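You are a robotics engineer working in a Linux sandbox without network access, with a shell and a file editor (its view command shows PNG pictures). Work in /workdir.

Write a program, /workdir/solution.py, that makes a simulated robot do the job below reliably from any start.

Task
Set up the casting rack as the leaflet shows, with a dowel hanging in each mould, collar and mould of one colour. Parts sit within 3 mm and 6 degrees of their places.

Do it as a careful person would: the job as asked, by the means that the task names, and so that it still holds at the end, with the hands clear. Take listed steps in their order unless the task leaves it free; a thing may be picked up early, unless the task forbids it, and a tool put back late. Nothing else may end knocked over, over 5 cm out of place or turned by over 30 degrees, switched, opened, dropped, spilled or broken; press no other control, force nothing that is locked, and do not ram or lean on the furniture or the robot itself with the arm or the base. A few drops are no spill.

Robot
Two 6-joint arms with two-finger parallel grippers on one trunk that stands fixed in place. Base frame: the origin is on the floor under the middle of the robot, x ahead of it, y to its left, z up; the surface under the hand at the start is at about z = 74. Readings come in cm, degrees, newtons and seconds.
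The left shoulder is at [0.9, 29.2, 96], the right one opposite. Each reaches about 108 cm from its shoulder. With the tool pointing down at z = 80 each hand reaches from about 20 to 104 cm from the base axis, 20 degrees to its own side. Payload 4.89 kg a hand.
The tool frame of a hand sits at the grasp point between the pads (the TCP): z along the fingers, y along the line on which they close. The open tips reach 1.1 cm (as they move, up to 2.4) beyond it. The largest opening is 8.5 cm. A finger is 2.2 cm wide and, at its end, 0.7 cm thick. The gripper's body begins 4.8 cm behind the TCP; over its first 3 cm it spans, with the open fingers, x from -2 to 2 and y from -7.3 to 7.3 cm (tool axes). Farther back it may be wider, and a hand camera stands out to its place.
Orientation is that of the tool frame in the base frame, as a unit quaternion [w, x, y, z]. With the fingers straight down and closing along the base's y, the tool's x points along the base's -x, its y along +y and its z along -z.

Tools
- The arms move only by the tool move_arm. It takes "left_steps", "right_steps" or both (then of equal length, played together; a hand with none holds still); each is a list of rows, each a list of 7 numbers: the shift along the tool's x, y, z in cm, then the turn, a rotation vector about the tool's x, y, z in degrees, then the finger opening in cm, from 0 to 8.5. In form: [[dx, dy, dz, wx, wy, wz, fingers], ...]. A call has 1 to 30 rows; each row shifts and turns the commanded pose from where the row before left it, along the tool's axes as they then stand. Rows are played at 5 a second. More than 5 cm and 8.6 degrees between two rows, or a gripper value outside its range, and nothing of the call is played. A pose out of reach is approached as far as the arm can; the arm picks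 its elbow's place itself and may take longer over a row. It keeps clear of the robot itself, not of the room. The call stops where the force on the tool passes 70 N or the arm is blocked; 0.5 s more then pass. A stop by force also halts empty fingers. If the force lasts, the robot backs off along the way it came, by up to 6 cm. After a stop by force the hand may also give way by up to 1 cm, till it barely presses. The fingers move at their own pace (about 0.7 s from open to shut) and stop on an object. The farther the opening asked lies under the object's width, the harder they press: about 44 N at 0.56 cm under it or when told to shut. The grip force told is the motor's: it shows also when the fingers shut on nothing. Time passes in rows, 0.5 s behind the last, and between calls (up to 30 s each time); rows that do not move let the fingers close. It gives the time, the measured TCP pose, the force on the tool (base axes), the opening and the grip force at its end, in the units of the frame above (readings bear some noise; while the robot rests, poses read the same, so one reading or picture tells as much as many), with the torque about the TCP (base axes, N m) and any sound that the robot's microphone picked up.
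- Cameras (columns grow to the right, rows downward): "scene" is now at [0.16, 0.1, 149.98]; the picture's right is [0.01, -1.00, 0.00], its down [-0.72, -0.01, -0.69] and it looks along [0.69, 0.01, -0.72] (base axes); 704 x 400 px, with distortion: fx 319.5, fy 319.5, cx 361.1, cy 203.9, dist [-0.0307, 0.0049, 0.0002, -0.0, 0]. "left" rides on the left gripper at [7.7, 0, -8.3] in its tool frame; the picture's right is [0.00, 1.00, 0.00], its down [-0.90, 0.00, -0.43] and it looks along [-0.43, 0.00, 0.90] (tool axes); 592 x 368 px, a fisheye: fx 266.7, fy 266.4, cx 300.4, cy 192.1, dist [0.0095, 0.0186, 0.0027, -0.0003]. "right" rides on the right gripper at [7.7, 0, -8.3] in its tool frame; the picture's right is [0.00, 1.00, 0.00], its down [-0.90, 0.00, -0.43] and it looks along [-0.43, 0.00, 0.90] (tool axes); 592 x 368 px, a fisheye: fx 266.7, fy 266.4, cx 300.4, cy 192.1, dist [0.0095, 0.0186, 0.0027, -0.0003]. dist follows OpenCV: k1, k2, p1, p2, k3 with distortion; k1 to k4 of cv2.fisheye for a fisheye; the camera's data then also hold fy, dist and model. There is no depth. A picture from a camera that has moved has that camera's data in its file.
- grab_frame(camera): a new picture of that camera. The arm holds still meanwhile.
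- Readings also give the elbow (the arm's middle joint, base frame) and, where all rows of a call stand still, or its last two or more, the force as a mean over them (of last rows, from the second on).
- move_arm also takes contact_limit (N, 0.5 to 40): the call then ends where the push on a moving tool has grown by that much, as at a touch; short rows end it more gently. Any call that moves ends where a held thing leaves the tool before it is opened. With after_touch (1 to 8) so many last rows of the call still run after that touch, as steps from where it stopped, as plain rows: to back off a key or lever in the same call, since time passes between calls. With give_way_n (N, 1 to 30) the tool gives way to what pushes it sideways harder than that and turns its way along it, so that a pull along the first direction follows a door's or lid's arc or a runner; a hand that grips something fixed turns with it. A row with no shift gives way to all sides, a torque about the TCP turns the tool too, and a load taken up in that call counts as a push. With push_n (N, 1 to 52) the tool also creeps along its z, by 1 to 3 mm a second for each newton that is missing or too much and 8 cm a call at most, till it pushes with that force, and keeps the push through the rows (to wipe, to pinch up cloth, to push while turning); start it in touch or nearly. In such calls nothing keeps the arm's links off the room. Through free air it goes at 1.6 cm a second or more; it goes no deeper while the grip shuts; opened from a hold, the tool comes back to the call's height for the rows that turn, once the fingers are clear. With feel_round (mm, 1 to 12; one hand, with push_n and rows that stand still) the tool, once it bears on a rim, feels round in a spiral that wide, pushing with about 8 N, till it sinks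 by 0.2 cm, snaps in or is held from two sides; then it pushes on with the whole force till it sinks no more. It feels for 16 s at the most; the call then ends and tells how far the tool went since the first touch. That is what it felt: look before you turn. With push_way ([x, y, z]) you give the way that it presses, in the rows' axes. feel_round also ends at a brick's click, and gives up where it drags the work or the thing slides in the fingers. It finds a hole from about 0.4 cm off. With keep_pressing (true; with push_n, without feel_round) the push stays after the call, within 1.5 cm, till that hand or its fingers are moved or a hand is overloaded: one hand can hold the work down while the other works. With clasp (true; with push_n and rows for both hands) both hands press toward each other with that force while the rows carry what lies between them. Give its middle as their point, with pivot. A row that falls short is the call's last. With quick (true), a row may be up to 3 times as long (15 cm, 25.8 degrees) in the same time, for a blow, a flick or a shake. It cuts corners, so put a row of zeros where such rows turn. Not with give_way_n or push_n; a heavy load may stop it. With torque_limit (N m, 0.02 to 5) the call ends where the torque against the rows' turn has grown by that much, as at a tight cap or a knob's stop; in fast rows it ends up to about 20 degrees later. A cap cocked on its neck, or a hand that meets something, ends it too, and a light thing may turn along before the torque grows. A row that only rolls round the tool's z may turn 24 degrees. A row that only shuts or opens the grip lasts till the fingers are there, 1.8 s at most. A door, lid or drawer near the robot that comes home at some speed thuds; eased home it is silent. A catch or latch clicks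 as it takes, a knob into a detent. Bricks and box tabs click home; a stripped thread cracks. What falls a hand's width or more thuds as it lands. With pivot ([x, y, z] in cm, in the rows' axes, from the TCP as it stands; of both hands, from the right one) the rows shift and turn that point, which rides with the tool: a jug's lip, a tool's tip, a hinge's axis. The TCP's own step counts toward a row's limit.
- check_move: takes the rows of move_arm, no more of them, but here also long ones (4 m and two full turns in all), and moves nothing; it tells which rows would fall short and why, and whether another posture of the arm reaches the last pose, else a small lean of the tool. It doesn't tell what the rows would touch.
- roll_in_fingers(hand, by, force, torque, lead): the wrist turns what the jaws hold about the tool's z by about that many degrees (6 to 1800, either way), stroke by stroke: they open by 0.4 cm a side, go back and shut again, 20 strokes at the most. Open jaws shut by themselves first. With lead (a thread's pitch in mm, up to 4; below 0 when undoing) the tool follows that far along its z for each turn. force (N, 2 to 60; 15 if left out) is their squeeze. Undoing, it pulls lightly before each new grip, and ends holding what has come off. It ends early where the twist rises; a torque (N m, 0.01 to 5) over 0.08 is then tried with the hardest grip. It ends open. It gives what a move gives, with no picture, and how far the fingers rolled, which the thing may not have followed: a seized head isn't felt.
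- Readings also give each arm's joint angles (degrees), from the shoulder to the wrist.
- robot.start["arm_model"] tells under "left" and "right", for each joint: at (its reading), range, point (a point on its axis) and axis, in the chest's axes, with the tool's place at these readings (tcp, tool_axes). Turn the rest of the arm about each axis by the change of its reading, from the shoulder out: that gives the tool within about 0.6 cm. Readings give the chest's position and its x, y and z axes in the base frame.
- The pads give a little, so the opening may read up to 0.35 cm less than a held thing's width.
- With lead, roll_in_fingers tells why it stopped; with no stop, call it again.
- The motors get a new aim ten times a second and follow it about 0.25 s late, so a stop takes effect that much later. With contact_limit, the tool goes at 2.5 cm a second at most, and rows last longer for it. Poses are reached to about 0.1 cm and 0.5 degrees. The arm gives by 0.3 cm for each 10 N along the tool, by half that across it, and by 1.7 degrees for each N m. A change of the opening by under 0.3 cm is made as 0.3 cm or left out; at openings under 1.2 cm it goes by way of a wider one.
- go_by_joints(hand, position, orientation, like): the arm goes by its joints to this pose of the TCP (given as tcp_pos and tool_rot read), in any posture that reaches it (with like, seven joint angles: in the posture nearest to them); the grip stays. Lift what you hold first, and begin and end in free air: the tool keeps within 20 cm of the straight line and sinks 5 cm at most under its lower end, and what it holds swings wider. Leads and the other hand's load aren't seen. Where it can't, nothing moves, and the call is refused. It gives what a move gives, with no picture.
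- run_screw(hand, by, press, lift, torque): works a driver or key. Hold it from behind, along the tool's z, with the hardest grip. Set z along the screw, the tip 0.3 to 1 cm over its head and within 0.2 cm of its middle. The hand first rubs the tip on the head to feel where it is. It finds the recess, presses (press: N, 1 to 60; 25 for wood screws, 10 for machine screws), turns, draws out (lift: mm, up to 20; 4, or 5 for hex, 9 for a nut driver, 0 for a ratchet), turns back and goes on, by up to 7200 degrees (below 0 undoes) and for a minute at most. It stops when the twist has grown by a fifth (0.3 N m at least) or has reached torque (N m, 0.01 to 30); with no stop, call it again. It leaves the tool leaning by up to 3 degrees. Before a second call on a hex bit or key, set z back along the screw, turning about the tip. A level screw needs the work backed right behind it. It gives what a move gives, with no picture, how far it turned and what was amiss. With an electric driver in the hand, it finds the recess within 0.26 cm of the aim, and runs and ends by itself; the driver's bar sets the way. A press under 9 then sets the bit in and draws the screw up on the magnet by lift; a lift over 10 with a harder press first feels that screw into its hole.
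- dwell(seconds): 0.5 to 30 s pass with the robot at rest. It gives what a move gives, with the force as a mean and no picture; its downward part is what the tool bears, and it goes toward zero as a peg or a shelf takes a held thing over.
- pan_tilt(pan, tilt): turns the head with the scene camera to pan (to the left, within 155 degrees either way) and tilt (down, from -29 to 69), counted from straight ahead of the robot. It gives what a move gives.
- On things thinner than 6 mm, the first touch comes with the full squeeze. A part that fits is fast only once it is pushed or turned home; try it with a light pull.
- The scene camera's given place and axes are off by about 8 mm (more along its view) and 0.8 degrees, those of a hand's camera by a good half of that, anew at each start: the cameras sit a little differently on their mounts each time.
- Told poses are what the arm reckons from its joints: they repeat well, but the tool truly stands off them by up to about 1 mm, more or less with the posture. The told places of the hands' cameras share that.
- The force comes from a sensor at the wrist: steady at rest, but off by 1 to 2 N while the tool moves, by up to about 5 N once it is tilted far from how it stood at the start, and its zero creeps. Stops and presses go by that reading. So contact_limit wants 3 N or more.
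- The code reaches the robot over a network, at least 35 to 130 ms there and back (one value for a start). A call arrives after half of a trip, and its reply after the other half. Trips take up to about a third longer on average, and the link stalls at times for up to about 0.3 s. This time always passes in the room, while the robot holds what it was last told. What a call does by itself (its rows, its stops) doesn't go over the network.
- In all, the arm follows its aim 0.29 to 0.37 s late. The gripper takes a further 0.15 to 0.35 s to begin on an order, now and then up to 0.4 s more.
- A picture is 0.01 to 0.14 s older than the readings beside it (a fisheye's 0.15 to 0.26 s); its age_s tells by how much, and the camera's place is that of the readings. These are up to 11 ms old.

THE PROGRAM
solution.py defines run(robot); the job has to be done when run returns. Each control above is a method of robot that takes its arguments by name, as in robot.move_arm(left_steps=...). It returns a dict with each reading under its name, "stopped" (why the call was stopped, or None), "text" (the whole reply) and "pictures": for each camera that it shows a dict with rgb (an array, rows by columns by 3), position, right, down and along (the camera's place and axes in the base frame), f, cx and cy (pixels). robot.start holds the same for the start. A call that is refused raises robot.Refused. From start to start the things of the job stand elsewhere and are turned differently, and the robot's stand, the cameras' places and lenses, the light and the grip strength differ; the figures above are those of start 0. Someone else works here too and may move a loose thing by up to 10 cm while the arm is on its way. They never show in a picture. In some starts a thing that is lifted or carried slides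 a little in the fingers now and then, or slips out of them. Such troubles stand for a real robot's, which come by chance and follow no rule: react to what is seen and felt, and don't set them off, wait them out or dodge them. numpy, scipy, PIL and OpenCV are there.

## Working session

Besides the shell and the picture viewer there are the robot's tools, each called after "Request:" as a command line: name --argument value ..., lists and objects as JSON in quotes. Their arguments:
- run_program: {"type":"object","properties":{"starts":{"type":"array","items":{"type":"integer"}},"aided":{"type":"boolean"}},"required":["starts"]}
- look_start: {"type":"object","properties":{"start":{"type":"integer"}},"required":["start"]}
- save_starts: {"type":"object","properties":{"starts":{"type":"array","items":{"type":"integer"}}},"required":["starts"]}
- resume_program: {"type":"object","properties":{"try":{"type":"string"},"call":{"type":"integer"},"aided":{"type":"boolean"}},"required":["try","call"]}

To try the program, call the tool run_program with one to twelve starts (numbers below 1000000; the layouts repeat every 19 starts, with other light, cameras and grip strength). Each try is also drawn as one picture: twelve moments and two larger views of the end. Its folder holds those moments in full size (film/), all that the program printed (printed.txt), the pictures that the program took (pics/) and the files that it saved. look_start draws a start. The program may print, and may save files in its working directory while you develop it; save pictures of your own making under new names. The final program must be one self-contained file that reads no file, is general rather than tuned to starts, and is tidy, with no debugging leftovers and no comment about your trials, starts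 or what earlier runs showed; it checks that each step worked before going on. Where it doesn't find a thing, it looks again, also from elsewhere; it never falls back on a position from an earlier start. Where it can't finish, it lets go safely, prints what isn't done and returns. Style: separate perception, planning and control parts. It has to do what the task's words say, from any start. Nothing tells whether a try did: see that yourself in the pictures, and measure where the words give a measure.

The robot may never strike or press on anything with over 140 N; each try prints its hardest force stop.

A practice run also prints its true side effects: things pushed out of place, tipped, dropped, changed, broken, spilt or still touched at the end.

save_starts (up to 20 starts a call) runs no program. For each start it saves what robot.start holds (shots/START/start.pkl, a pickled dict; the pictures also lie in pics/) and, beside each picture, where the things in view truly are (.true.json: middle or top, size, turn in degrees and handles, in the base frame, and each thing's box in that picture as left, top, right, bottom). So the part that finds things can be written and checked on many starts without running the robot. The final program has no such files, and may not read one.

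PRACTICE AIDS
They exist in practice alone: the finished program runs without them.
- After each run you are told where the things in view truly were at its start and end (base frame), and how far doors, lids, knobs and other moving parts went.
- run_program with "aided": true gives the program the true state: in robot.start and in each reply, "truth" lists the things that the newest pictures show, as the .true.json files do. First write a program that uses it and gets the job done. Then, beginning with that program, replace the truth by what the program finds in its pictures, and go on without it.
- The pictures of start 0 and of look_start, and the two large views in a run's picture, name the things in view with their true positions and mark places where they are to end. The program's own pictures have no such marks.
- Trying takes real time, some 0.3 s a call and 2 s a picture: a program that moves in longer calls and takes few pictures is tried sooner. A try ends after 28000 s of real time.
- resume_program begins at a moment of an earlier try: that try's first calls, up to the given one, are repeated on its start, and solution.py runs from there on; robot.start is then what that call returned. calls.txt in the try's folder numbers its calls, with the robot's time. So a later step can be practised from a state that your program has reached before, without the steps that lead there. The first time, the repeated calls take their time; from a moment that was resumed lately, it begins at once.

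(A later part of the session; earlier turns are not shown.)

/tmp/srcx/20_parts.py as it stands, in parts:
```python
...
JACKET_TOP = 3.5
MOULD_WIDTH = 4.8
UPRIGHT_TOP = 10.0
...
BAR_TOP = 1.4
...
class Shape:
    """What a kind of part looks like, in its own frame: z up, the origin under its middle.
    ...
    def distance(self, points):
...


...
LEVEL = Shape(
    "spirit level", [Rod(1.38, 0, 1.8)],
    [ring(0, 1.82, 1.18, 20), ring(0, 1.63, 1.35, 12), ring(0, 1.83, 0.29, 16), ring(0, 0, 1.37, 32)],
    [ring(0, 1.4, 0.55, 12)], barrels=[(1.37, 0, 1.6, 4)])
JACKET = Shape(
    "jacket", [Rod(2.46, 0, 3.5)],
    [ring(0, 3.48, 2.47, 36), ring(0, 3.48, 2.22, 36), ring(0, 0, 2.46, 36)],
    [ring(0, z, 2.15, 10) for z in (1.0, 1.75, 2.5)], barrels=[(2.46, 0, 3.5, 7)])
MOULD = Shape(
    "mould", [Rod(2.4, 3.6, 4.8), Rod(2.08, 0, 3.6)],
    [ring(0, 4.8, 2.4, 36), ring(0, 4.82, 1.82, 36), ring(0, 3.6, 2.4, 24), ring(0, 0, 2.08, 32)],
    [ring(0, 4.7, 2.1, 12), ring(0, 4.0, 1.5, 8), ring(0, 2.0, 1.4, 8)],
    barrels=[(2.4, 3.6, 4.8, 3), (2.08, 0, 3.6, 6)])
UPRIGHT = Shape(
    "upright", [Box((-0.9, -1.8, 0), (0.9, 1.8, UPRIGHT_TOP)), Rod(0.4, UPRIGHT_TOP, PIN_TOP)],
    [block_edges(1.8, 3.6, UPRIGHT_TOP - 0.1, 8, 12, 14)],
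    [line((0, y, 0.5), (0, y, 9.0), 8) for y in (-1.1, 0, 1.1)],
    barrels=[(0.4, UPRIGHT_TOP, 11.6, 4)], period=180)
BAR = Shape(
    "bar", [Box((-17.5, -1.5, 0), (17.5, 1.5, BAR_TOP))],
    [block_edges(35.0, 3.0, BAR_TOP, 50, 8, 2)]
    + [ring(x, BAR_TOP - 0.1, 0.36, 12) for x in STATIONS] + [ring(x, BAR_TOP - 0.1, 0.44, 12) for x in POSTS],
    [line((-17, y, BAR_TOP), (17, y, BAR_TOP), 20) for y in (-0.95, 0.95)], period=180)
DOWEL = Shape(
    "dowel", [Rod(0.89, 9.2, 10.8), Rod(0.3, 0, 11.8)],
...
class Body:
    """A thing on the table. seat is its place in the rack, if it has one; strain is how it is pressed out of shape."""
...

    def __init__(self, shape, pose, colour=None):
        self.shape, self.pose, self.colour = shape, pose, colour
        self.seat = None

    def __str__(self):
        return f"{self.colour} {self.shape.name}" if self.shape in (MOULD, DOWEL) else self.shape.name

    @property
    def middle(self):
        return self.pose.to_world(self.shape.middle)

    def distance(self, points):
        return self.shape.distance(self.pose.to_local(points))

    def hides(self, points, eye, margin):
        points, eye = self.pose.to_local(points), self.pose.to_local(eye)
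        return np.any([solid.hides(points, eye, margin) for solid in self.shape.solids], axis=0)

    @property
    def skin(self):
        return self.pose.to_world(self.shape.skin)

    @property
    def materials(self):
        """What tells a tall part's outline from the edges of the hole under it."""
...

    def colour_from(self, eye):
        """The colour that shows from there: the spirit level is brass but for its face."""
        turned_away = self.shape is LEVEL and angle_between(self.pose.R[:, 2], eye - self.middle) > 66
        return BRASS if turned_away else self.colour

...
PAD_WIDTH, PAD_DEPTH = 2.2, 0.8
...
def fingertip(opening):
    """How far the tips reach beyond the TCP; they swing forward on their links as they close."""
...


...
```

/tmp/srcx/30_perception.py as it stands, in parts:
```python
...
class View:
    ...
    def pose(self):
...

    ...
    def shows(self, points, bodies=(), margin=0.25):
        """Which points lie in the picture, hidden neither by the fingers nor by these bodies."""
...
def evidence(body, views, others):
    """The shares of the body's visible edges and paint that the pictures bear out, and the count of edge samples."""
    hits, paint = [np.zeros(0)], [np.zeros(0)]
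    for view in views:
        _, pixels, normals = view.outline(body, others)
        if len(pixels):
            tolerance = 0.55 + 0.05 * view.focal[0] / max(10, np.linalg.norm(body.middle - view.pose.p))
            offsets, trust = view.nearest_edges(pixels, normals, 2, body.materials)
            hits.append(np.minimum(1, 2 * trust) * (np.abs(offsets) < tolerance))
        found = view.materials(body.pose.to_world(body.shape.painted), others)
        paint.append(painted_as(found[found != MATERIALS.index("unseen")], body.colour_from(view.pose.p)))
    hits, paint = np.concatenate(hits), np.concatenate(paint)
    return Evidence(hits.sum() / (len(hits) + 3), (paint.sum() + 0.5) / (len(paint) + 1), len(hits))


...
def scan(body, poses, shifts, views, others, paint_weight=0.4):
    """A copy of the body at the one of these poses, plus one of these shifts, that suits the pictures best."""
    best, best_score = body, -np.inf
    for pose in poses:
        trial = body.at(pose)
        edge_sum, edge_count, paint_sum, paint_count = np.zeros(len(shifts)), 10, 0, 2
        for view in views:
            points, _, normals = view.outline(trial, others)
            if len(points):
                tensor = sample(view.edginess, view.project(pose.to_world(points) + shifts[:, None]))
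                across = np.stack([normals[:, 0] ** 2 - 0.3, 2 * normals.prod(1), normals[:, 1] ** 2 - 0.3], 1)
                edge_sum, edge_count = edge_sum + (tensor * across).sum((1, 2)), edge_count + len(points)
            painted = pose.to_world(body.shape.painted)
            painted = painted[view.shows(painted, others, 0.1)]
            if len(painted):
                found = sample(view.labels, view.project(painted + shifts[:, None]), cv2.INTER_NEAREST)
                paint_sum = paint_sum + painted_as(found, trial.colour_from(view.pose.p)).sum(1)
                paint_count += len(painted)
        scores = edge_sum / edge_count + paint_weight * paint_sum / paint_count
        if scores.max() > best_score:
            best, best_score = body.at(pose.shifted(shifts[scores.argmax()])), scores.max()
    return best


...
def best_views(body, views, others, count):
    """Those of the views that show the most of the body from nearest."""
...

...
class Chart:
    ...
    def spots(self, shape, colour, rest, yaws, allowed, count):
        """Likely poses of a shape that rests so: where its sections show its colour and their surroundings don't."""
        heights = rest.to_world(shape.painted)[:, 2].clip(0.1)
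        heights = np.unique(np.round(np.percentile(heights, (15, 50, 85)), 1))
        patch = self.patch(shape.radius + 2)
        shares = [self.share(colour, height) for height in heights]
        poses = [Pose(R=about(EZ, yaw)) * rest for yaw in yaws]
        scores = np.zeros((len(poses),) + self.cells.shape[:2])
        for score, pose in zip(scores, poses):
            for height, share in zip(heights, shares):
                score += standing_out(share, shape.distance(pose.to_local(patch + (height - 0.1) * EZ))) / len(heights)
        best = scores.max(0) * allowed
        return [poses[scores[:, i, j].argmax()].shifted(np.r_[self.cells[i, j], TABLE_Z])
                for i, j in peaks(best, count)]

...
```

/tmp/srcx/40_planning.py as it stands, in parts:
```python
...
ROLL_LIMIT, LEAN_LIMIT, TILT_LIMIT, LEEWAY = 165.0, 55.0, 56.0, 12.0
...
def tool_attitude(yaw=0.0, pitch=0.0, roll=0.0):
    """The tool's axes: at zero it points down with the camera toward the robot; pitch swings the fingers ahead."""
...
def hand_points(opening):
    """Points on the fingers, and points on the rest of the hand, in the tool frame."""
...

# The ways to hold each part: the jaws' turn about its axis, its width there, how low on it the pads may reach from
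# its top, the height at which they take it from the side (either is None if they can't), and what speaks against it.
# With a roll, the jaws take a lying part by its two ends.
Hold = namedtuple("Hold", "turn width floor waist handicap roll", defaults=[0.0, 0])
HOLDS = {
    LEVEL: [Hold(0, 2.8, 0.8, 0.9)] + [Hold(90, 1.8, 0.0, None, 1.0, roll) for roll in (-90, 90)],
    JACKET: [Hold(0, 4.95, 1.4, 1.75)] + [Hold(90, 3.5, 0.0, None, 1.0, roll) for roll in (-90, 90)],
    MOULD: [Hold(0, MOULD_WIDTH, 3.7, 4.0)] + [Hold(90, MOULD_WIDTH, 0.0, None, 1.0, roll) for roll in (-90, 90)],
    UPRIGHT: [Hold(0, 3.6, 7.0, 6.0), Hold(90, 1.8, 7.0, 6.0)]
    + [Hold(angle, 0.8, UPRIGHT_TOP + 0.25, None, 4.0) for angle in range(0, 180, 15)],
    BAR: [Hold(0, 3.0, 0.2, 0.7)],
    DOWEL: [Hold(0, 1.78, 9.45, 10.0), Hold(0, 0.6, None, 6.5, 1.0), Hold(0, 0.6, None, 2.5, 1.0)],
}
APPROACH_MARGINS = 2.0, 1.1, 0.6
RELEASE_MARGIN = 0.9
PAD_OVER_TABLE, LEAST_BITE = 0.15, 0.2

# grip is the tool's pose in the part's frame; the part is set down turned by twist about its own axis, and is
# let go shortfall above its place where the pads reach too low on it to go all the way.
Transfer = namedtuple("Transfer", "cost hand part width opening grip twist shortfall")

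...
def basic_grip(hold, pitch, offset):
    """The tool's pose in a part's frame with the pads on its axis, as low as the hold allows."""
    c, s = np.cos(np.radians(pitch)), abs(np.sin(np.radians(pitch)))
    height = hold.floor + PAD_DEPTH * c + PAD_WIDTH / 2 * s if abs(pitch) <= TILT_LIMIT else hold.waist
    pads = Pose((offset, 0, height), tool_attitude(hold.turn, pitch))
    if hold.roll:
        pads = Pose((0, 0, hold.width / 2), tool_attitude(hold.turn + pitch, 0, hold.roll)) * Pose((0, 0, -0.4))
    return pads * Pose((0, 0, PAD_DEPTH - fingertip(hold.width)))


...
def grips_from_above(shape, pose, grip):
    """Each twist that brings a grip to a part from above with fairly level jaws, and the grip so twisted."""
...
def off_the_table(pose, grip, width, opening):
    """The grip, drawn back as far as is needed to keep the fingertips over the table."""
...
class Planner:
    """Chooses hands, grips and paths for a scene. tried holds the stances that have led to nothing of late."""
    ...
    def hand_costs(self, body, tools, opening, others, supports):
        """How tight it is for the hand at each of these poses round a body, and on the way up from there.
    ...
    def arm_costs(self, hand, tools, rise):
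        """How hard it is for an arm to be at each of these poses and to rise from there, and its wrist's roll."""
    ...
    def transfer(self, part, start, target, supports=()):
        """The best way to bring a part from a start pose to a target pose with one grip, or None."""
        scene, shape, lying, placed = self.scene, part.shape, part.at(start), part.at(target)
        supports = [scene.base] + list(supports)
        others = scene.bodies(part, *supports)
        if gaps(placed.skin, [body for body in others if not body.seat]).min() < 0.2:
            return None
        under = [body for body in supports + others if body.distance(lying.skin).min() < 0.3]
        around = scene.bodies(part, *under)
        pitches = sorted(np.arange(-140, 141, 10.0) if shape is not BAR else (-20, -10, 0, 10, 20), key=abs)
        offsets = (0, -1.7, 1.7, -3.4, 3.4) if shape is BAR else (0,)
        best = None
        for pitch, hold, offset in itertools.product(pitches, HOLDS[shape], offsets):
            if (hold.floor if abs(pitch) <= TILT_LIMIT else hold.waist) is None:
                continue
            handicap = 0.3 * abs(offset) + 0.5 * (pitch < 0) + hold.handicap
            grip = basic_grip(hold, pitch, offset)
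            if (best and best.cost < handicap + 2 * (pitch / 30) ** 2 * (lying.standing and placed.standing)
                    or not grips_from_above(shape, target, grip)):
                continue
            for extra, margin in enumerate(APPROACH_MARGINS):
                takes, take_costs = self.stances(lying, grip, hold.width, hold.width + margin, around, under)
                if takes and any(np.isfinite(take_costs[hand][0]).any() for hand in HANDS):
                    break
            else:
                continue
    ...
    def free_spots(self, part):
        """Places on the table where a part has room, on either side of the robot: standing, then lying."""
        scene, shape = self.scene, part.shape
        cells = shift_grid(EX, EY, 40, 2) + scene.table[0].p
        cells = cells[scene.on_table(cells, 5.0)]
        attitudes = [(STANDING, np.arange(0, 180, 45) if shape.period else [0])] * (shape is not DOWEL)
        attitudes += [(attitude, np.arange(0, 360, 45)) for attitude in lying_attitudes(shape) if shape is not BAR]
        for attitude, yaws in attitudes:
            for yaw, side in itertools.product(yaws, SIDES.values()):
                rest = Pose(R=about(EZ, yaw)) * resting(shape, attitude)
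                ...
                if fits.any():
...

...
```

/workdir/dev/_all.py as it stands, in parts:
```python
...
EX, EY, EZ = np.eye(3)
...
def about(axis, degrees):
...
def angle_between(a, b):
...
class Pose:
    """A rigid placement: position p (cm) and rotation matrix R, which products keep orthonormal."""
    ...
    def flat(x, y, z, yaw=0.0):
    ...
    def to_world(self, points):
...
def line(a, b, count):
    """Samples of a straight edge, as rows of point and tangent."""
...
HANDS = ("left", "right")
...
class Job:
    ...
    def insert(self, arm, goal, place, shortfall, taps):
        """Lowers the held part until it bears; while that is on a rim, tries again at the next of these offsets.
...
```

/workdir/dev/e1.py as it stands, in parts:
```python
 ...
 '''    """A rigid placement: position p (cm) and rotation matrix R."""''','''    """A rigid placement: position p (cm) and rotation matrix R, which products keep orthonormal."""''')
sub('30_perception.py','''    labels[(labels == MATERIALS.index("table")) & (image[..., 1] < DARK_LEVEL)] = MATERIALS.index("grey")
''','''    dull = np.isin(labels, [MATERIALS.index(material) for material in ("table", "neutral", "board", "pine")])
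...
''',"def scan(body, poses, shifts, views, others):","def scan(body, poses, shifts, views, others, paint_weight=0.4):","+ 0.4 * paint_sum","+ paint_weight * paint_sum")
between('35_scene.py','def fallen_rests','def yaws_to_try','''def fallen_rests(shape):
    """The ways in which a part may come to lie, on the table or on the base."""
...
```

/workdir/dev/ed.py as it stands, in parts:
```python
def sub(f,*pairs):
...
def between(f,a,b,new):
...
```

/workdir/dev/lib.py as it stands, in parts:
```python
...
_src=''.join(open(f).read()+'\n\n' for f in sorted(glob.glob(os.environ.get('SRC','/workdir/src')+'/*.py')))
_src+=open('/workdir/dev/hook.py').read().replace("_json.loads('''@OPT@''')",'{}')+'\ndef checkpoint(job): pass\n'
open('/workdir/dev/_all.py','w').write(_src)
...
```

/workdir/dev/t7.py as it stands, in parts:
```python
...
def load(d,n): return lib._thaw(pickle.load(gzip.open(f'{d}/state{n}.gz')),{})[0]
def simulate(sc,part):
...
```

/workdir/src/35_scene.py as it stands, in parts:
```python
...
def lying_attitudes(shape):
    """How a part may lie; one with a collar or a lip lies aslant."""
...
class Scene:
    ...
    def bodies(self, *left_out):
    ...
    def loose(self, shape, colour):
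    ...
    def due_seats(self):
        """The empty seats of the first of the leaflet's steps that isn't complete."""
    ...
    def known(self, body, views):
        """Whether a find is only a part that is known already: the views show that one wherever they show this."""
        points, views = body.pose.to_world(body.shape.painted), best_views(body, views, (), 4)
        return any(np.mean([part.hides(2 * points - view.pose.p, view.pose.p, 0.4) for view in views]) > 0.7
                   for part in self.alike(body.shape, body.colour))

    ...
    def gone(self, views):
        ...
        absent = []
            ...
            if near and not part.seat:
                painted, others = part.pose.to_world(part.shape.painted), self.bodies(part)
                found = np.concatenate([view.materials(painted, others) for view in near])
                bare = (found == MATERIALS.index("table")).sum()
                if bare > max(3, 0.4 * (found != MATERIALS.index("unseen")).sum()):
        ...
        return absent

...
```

View /workdir/v/a.png

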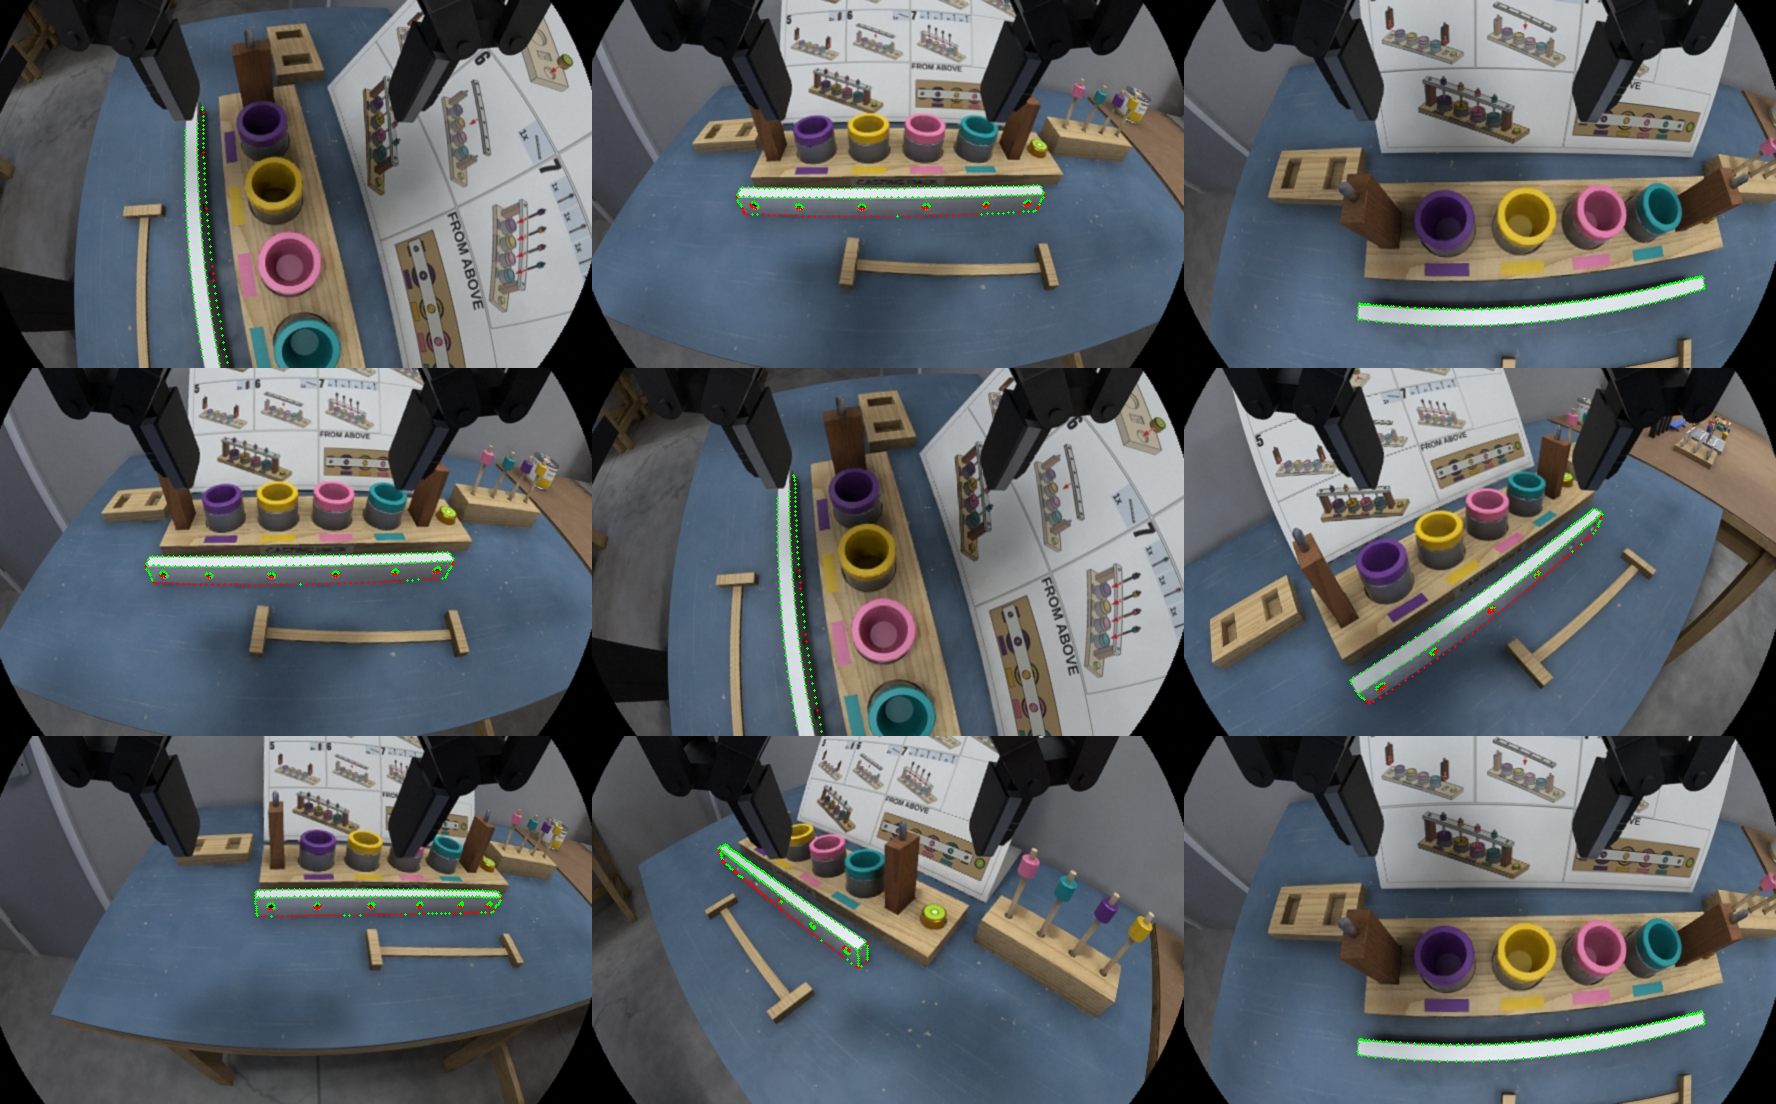

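```bash
cd /workdir; grep -n "painted\b" src/*.py | grep -v "^src/20_parts.py:\(3\|4\)[0-9]"; cat > /tmp/e.py <<'E'
import sys; sys.path.insert(0,'/workdir/dev')
from ed import *
sub('20_parts.py','''    def colour_from(self, eye):''','''    @property
    def painted(self):
        """Points that show its colour. A bar on edge is white only on top, as its faces take on the table's blue."""
        if self.shape is BAR and abs(self.pose.R[2, 1]) > 0.8:
            return self.pose.to_world(BAR_EDGE * (1, np.sign(self.pose.R[2, 1]), 1))
        return self.pose.to_world(self.shape.painted)

    def colour_from(self, eye):''',
'''DOWEL = Shape(''','''BAR_EDGE = line((-17, 1.5, BAR_TOP / 2), (17, 1.5, BAR_TOP / 2), 40)[:, :3]
DOWEL = Shape(''')
sub('30_perception.py','view.materials(body.pose.to_world(body.shape.painted), others)','view.materials(body.painted, others)',
'''            painted = pose.to_world(body.shape.painted)
            painted = painted[view.shows(painted, others, 0.1)]
''','''            painted = trial.painted[view.shows(trial.painted, others, 0.1)]
''',
'heights = rest.to_world(shape.painted)[:, 2].clip(0.1)','heights = Body(shape, rest).painted[:, 2].clip(0.1)')
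sub('35_scene.py','''        points, views = body.pose.to_world(body.shape.painted), best_views(body, views, (), 4)
        return any(np.mean([part.hides(2 * points - view.pose.p, view.pose.p, 0.4) for view in views]) > 0.7
''','''        eyes = [view.pose.p for view in best_views(body, views, (), 4)]
        return any(np.mean([part.hides(2 * body.painted - eye, eye, 0.4) for eye in eyes]) > 0.7
''','''                painted, others = part.pose.to_world(part.shape.painted), self.bodies(part)
                found = np.concatenate([view.materials(painted, others) for view in near])
''','''                found = np.concatenate([view.materials(part.painted, self.bodies(part)) for view in near])
''')
between('40_planning.py','# The ways to hold each part','APPROACH_MARGINS','''# The ways to hold each part: the jaws' turn about its axis, its width there, how low on it the pads may reach from
# its top, the height at which they take it from the side (either is None if they can't), and what speaks against it.
# With a roll, the jaws take a lying part by its top and its foot. short is how far the pads stop before its middle.
Hold = namedtuple("Hold", "turn width floor waist handicap roll short", defaults=[0.0, 0, 0.0])


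def end_holds(angle, height, short):
    return [Hold(angle, height, 0.0, None, 1.0, roll, short) for roll in (-90, 90)]


HOLDS = {
    LEVEL: [Hold(0, 2.8, 0.8, 0.9)] + end_holds(90, 1.8, 0.4),
    JACKET: [Hold(0, 4.95, 1.4, 1.75)] + end_holds(90, JACKET_TOP, 0.4),
    MOULD: [Hold(0, MOULD_WIDTH, 3.7, 4.0)] + end_holds(90, MOULD_WIDTH, 0.4),
    UPRIGHT: [Hold(0, 3.6, 7.0, 6.0), Hold(90, 1.8, 7.0, 6.0), Hold(90, 1.8, None, 5.0, 2.0, short=1.5)]
    + [Hold(angle, 0.8, UPRIGHT_TOP + 0.25, UPRIGHT_TOP + 1.35, 4.0) for angle in range(0, 180, 15)],
    BAR: [Hold(0, 3.0, 0.2, 0.7)] + end_holds(0, BAR_TOP, 0.9) + end_holds(0, BAR_TOP, 1.55),
    DOWEL: [Hold(0, 1.78, 9.45, 10.0), Hold(0, 0.6, None, 6.5, 1.0), Hold(0, 0.6, None, 2.5, 1.0)],
}
''')
sub('40_planning.py','''        pads = Pose((0, 0, hold.width / 2), tool_attitude(hold.turn + pitch, 0, hold.roll)) * Pose((0, 0, -0.4))
    return pads * Pose((0, 0, PAD_DEPTH - fingertip(hold.width)))
''','''        pads = Pose((offset, 0, hold.width / 2), tool_attitude(hold.turn + pitch, 0, hold.roll))
    return pads * Pose((0, 0, PAD_DEPTH - fingertip(hold.width) - hold.short))


def basic_grips(shape):
    """Each hold of a shape with each pitch and place that keeps the fingers off the rest of it, and its handicap."""
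    pitches = sorted(np.arange(-140, 141, 10.0) if shape is not BAR else (-20, -10, 0, 10, 20), key=abs)
    offsets = (0, -1.7, 1.7, -3.4, 3.4) if shape is BAR else (0,)
    fingers = {hold: hand_points(hold.width + 0.3)[0] for hold in HOLDS[shape]}
    for pitch, hold, offset in itertools.product(pitches, HOLDS[shape], offsets):
        if (hold.floor if abs(pitch) <= TILT_LIMIT else hold.waist) is not None:
            grip = basic_grip(hold, pitch, offset)
            if shape.distance(grip.to_world(fingers[hold])).min() > 0:
                yield hold, pitch, grip, hold.handicap + hold.short + 0.3 * abs(offset) + 0.5 * (pitch < 0)
''','''        pitches = sorted(np.arange(-140, 141, 10.0) if shape is not BAR else (-20, -10, 0, 10, 20), key=abs)
        offsets = (0, -1.7, 1.7, -3.4, 3.4) if shape is BAR else (0,)
        best = None
        for pitch, hold, offset in itertools.product(pitches, HOLDS[shape], offsets):
            if (hold.floor if abs(pitch) <= TILT_LIMIT else hold.waist) is None:
                continue
            handicap = 0.3 * abs(offset) + 0.5 * (pitch < 0) + hold.handicap
            grip = basic_grip(hold, pitch, offset)
''','''        best = None
        for hold, pitch, grip, handicap in basic_grips(shape):
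''',
'''        """Places on the table where a part has room, on either side of the robot: standing, then lying."""''',
'''        """Places on the table where a part has room, on either side of the robot: standing, then lying.

        A bar isn't left on edge, but leaning so far that it falls flat.
        """''',
'''        attitudes += [(attitude, np.arange(0, 360, 45)) for attitude in lying_attitudes(shape) if shape is not BAR]
''','''        lying = [about(EX, roll) for roll in (-55, 55)] if shape is BAR else lying_attitudes(shape)
        attitudes += [(attitude, np.arange(0, 360, 45)) for attitude in lying]
''')
E
python3 /tmp/e.py; cat > /tmp/t.py <<'E'
import sys; sys.path.insert(0,'/workdir/dev')
from t11 import *
for sh in HOLDS: print(sh.name,len(list(basic_grips(sh))), sorted(set((h.width,p) for h,p,_,_ in basic_grips(sh))) if sh in (DOWEL,) else sorted(set(p for h,p,_,_ in basic_grips(sh) if h.width==.8)))
for d,n,sh in (('runs/036_start34',229,BAR),('runs/036_start35',245,UPRIGHT)):
    sc=load(d,n); p=sc.loose(sh,sc.due_seats()[0].colour)[0]; t=time.time(); print(simulate(sc,p),time.time()-t,p.middle,p.pose.yaw)
E
python3 /tmp/t.py;  ALL=1 python3 dev/t11.py runs/036_start34 runs/036_start34/state229.gz bar 231 233 235 237 240 243
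```

```text
src/30_perception.py:253:        found = view.materials(body.pose.to_world(body.shape.painted), others)
src/30_perception.py:275:            painted = pose.to_world(body.shape.painted)
src/30_perception.py:276:            painted = painted[view.shows(painted, others, 0.1)]
src/30_perception.py:277:            if len(painted):
src/30_perception.py:278:                found = sample(view.labels, view.project(painted + shifts[:, None]), cv2.INTER_NEAREST)
src/30_perception.py:280:                paint_count += len(painted)
src/30_perception.py:390:        heights = rest.to_world(shape.painted)[:, 2].clip(0.1)
src/35_scene.py:143:        points, views = body.pose.to_world(body.shape.painted), best_views(body, views, (), 4)
src/35_scene.py:254:                painted, others = part.pose.to_world(part.shape.painted), self.bodies(part)
src/35_scene.py:255:                found = np.concatenate([view.materials(painted, others) for view in near])
spirit level 51 []
jacket 51 []
mould 51 []
upright 288 [np.float64(-110.0), np.float64(-100.0), np.float64(-90.0), np.float64(-80.0), np.float64(-70.0), np.float64(-50.0), np.float64(-40.0), np.float64(-30.0), np.float64(-20.0), np.float64(-10.0), np.float64(0.0), np.float64(10.0), np.float64(20.0), np.float64(30.0), np.float64(40.0), np.float64(50.0), np.float64(70.0), np.float64(80.0), np.float64(90.0), np.float64(100.0), np.float64(110.0)]
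bar 125 []
dowel 65 [(0.6, np.float64(-140.0)), (0.6, np.float64(-130.0)), (0.6, np.float64(-120.0)), (0.6, np.float64(-110.0)), (0.6, np.float64(-100.0)), (0.6, np.float64(-90.0)), (0.6, np.float64(-80.0)), (0.6, np.float64(-70.0)), (0.6, np.float64(-60.0)), (0.6, np.float64(60.0)), (0.6, np.float64(70.0)), (0.6, np.float64(80.0)), (0.6, np.float64(90.0)), (0.6, np.float64(100.0)), (0.6, np.float64(110.0)), (0.6, np.float64(120.0)), (0.6, np.float64(130.0)), (0.6, np.float64(140.0)), (1.78, np.float64(-140.0)), (1.78, np.float64(-130.0)), (1.78, np.float64(-120.0)), (1.78, np.float64(-110.0)), (1.78, np.float64(-100.0)), (1.78, np.float64(-90.0)), (1.78, np.float64(-80.0)), (1.78, np.float64(-70.0)), (1.78, np.float64(-60.0)), (1.78, np.float64(-50.0)), (1.78, np.float64(-40.0)), (1.78, np.float64(-30.0)), (1.78, np.float64(-20.0)), (1.78, np.float64(-10.0)), (1.78, np.float64(0.0)), (1.78, np.float64(10.0)), (1.78, np.float64(20.0)), (1.78, np.float64(30.0)), (1.78, np.float64(40.0)), (1.78, np.float64(50.0)), (1.78, np.float64(60.0)), (1.78, np.float64(70.0)), (1.78, np.float64(80.0)), (1.78, np.float64(90.0)), (1.78, np.float64(100.0)), (1.78, np.float64(110.0)), (1.78, np.float64(120.0)), (1.78, np.float64(130.0)), (1.78, np.float64(140.0))]
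['l13w1.4/2>35tilt55', 'l16w1.4/35>35tilt55', 'l16w1.4/35>35tilt55', 'l16w1.4/35>35tilt55', 'LOOP'] 63.5928111076355 [72.75       39.         75.63023157] 0.0
['NONE'] 12.179356098175049 [61.09348687 -8.96898364 75.83179153] 9.248368116515955
   guesses bar [67.3  5.3 75.7] 2 [4.50e-01 6.30e-01 8.94e+02] 0.0 False
   guesses bar [69.4  5.3 75.3] 7 [5.20e-01 4.30e-01 8.95e+02] 0.75 True
   guesses bar [67.8  6.1 75.7] 27 [4.90e-01 6.30e-01 8.81e+02] 0.8 True
   seat_guesses bar [75.7  5.5 85.4] 1 [4.70e-01 2.90e-01 6.82e+02] 0.0 True
   seat_guesses bar [75.6  5.4 86.4] 2 [4.80e-01 3.50e-01 6.95e+02] 0.66 True
   seat_guesses bar [75.6  5.5 87.4] 2 [4.60e-01 4.70e-01 6.92e+02] 0.72 True
   guesses bar [67.3  5.3 75.7] 2 [4.50e-01 6.30e-01 8.94e+02] 0.0 False
   guesses bar [67.9  5.9 75.7] 25 [5.20e-01 6.20e-01 8.97e+02] 0.83 True
   guesses bar [69.4  5.3 75.3] 7 [5.20e-01 4.30e-01 8.95e+02] 0.75 True
   guesses bar [69.4  5.7 75.3] 7 [5.50e-01 4.60e-01 9.03e+02] 0.81 True
   guesses bar [67.8  6.1 75.7] 27 [4.90e-01 6.30e-01 8.81e+02] 0.8 True
   guesses bar [67.9  5.8 75.7] 25 [5.50e-01 6.20e-01 8.97e+02] 0.86 True
   guesses bar [67.5  5.9 75.5] 90 [  0.87   1.   627.  ] 1.37 True
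   guesses bar [66.5  5.8 76.8] 17 [5.70e-01 6.60e-01 8.81e+02] 0.94 False
[0]    merit bar 1.37
bar [67.46  5.89 75.54] 89.85972649284317 [] 11.99682879447937
```

```bash
cd /workdir; sed -i 's/end_holds(0, BAR_TOP, 1.55)/end_holds(0, BAR_TOP, 1.7)/' src/40_planning.py; cat > dev/t30.py <<'E'
# why grips fail: RUN n
from t11 import *
def why(sc,p):
    pl=Planner(sc); others=sc.bodies(p); under=[b for b in others if b.distance(p.skin).min()<.3]; around=sc.bodies(p,*under)
    print(p,p.middle.round(1),p.pose.R.round(2).tolist(),'under',[str(u) for u in under])
    for hold,pitch,grip,h in basic_grips(p.shape):
        for tw,g in grips_from_above(p.shape,p.pose,grip):
            op=hold.width+.6; g=off_the_table(p.pose,g,hold.width,op); tool=p.pose*g; f,r=[tool.to_world(x) for x in hand_points(op)]
            if angle_between(tool.R[:,2],-EZ)>25: continue
            near=lambda pts:min((round(float(b.distance(pts).min()),2),str(b)) for b in others)
            print(tuple(hold),pitch,tw,'tips',near(f),'palm',near(r),'arm',[float(pl.arm_costs(hd,[tool],13)[0][0].round(1)) for hd in HANDS],pl.hand_costs(p,[tool],op,around,under).round(1))
if __name__=='__main__':
    sc=load(sys.argv[1],int(sys.argv[2])); s=sc.due_seats()[0]; why(sc,sc.loose(s.shape,s.colour)[0])
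E
python3 dev/t30.py runs/036_start35 245 | grep -v "^(\(15\|30\|60\|75\|105\|120\|150\|165\)," | cut -c1-170 | head -50
```

```text
upright [61.1 -9.  75.8] [[0.64, 0.75, 0.16], [0.1, 0.13, -0.99], [-0.76, 0.65, 0.0]] under ['base']
(135, 0.8, 10.25, 11.35, 4.0, 0, 0.0) -70.0 0 tips (-0.8, 'base') palm (1.06, 'spirit level') arm [2.1, 0.3] [inf]
(135, 0.8, 10.25, 11.35, 4.0, 0, 0.0) 70.0 180 tips (-0.8, 'base') palm (1.06, 'spirit level') arm [1.6, 0.2] [inf]
(135, 0.8, 10.25, 11.35, 4.0, 0, 0.0) -80.0 0 tips (-0.61, 'base') palm (1.06, 'upright') arm [0.6, 0.2] [inf]
(135, 0.8, 10.25, 11.35, 4.0, 0, 0.0) 80.0 180 tips (-0.61, 'base') palm (1.06, 'upright') arm [0.1, 0.3] [inf]
(135, 0.8, 10.25, 11.35, 4.0, 0, 0.0) -90.0 0 tips (-0.43, 'base') palm (-0.08, 'upright') arm [0.7, 0.4] [inf]
(135, 0.8, 10.25, 11.35, 4.0, 0, 0.0) 90.0 180 tips (-0.43, 'base') palm (-0.08, 'upright') arm [0.2, 0.4] [inf]
```

```bash
cd /workdir; ls; wc -l src/*.py; ls runs | tail -20; cat build.py
```

```text
build.py
dev
mont.py
pics
runs
shots
solution.py
src
st
start0
up.py
v
    15 src/00_head.py
   163 src/10_geometry.py
   261 src/20_parts.py
   526 src/30_perception.py
   295 src/35_scene.py
   570 src/40_planning.py
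    91 src/50_control.py
   354 src/60_job.py
  2275 total
020_start30
020_start31
021_start30
022_start0
023_start30
024_start30
025_start32
025_start33
026_start32
027_start27
028_start27
029_start27
030_start27
031_start27
032_start27
033_start27
034_start27
035_start27
036_start34
036_start35
import glob,sys,json
dev='--dev' in sys.argv
parts=[open(f).read().rstrip('\n')+'\n' for f in sorted(glob.glob('/workdir/src/*.py'))]
src='\n\n'.join(parts)
if dev:
    opt=dict(eval('dict('+(sys.argv[2] if len(sys.argv)>2 else '')+')'))
    src+=open('/workdir/dev/hook.py').read().replace("_json.loads('''@OPT@''')",repr(opt))
else: src=''.join(l for l in src.splitlines(True) if not l.rstrip().endswith('# dev'))
open('/workdir/solution.py','w').write(src)
compile(src,'solution.py','exec'); print(len(src.splitlines()),'lines')
```

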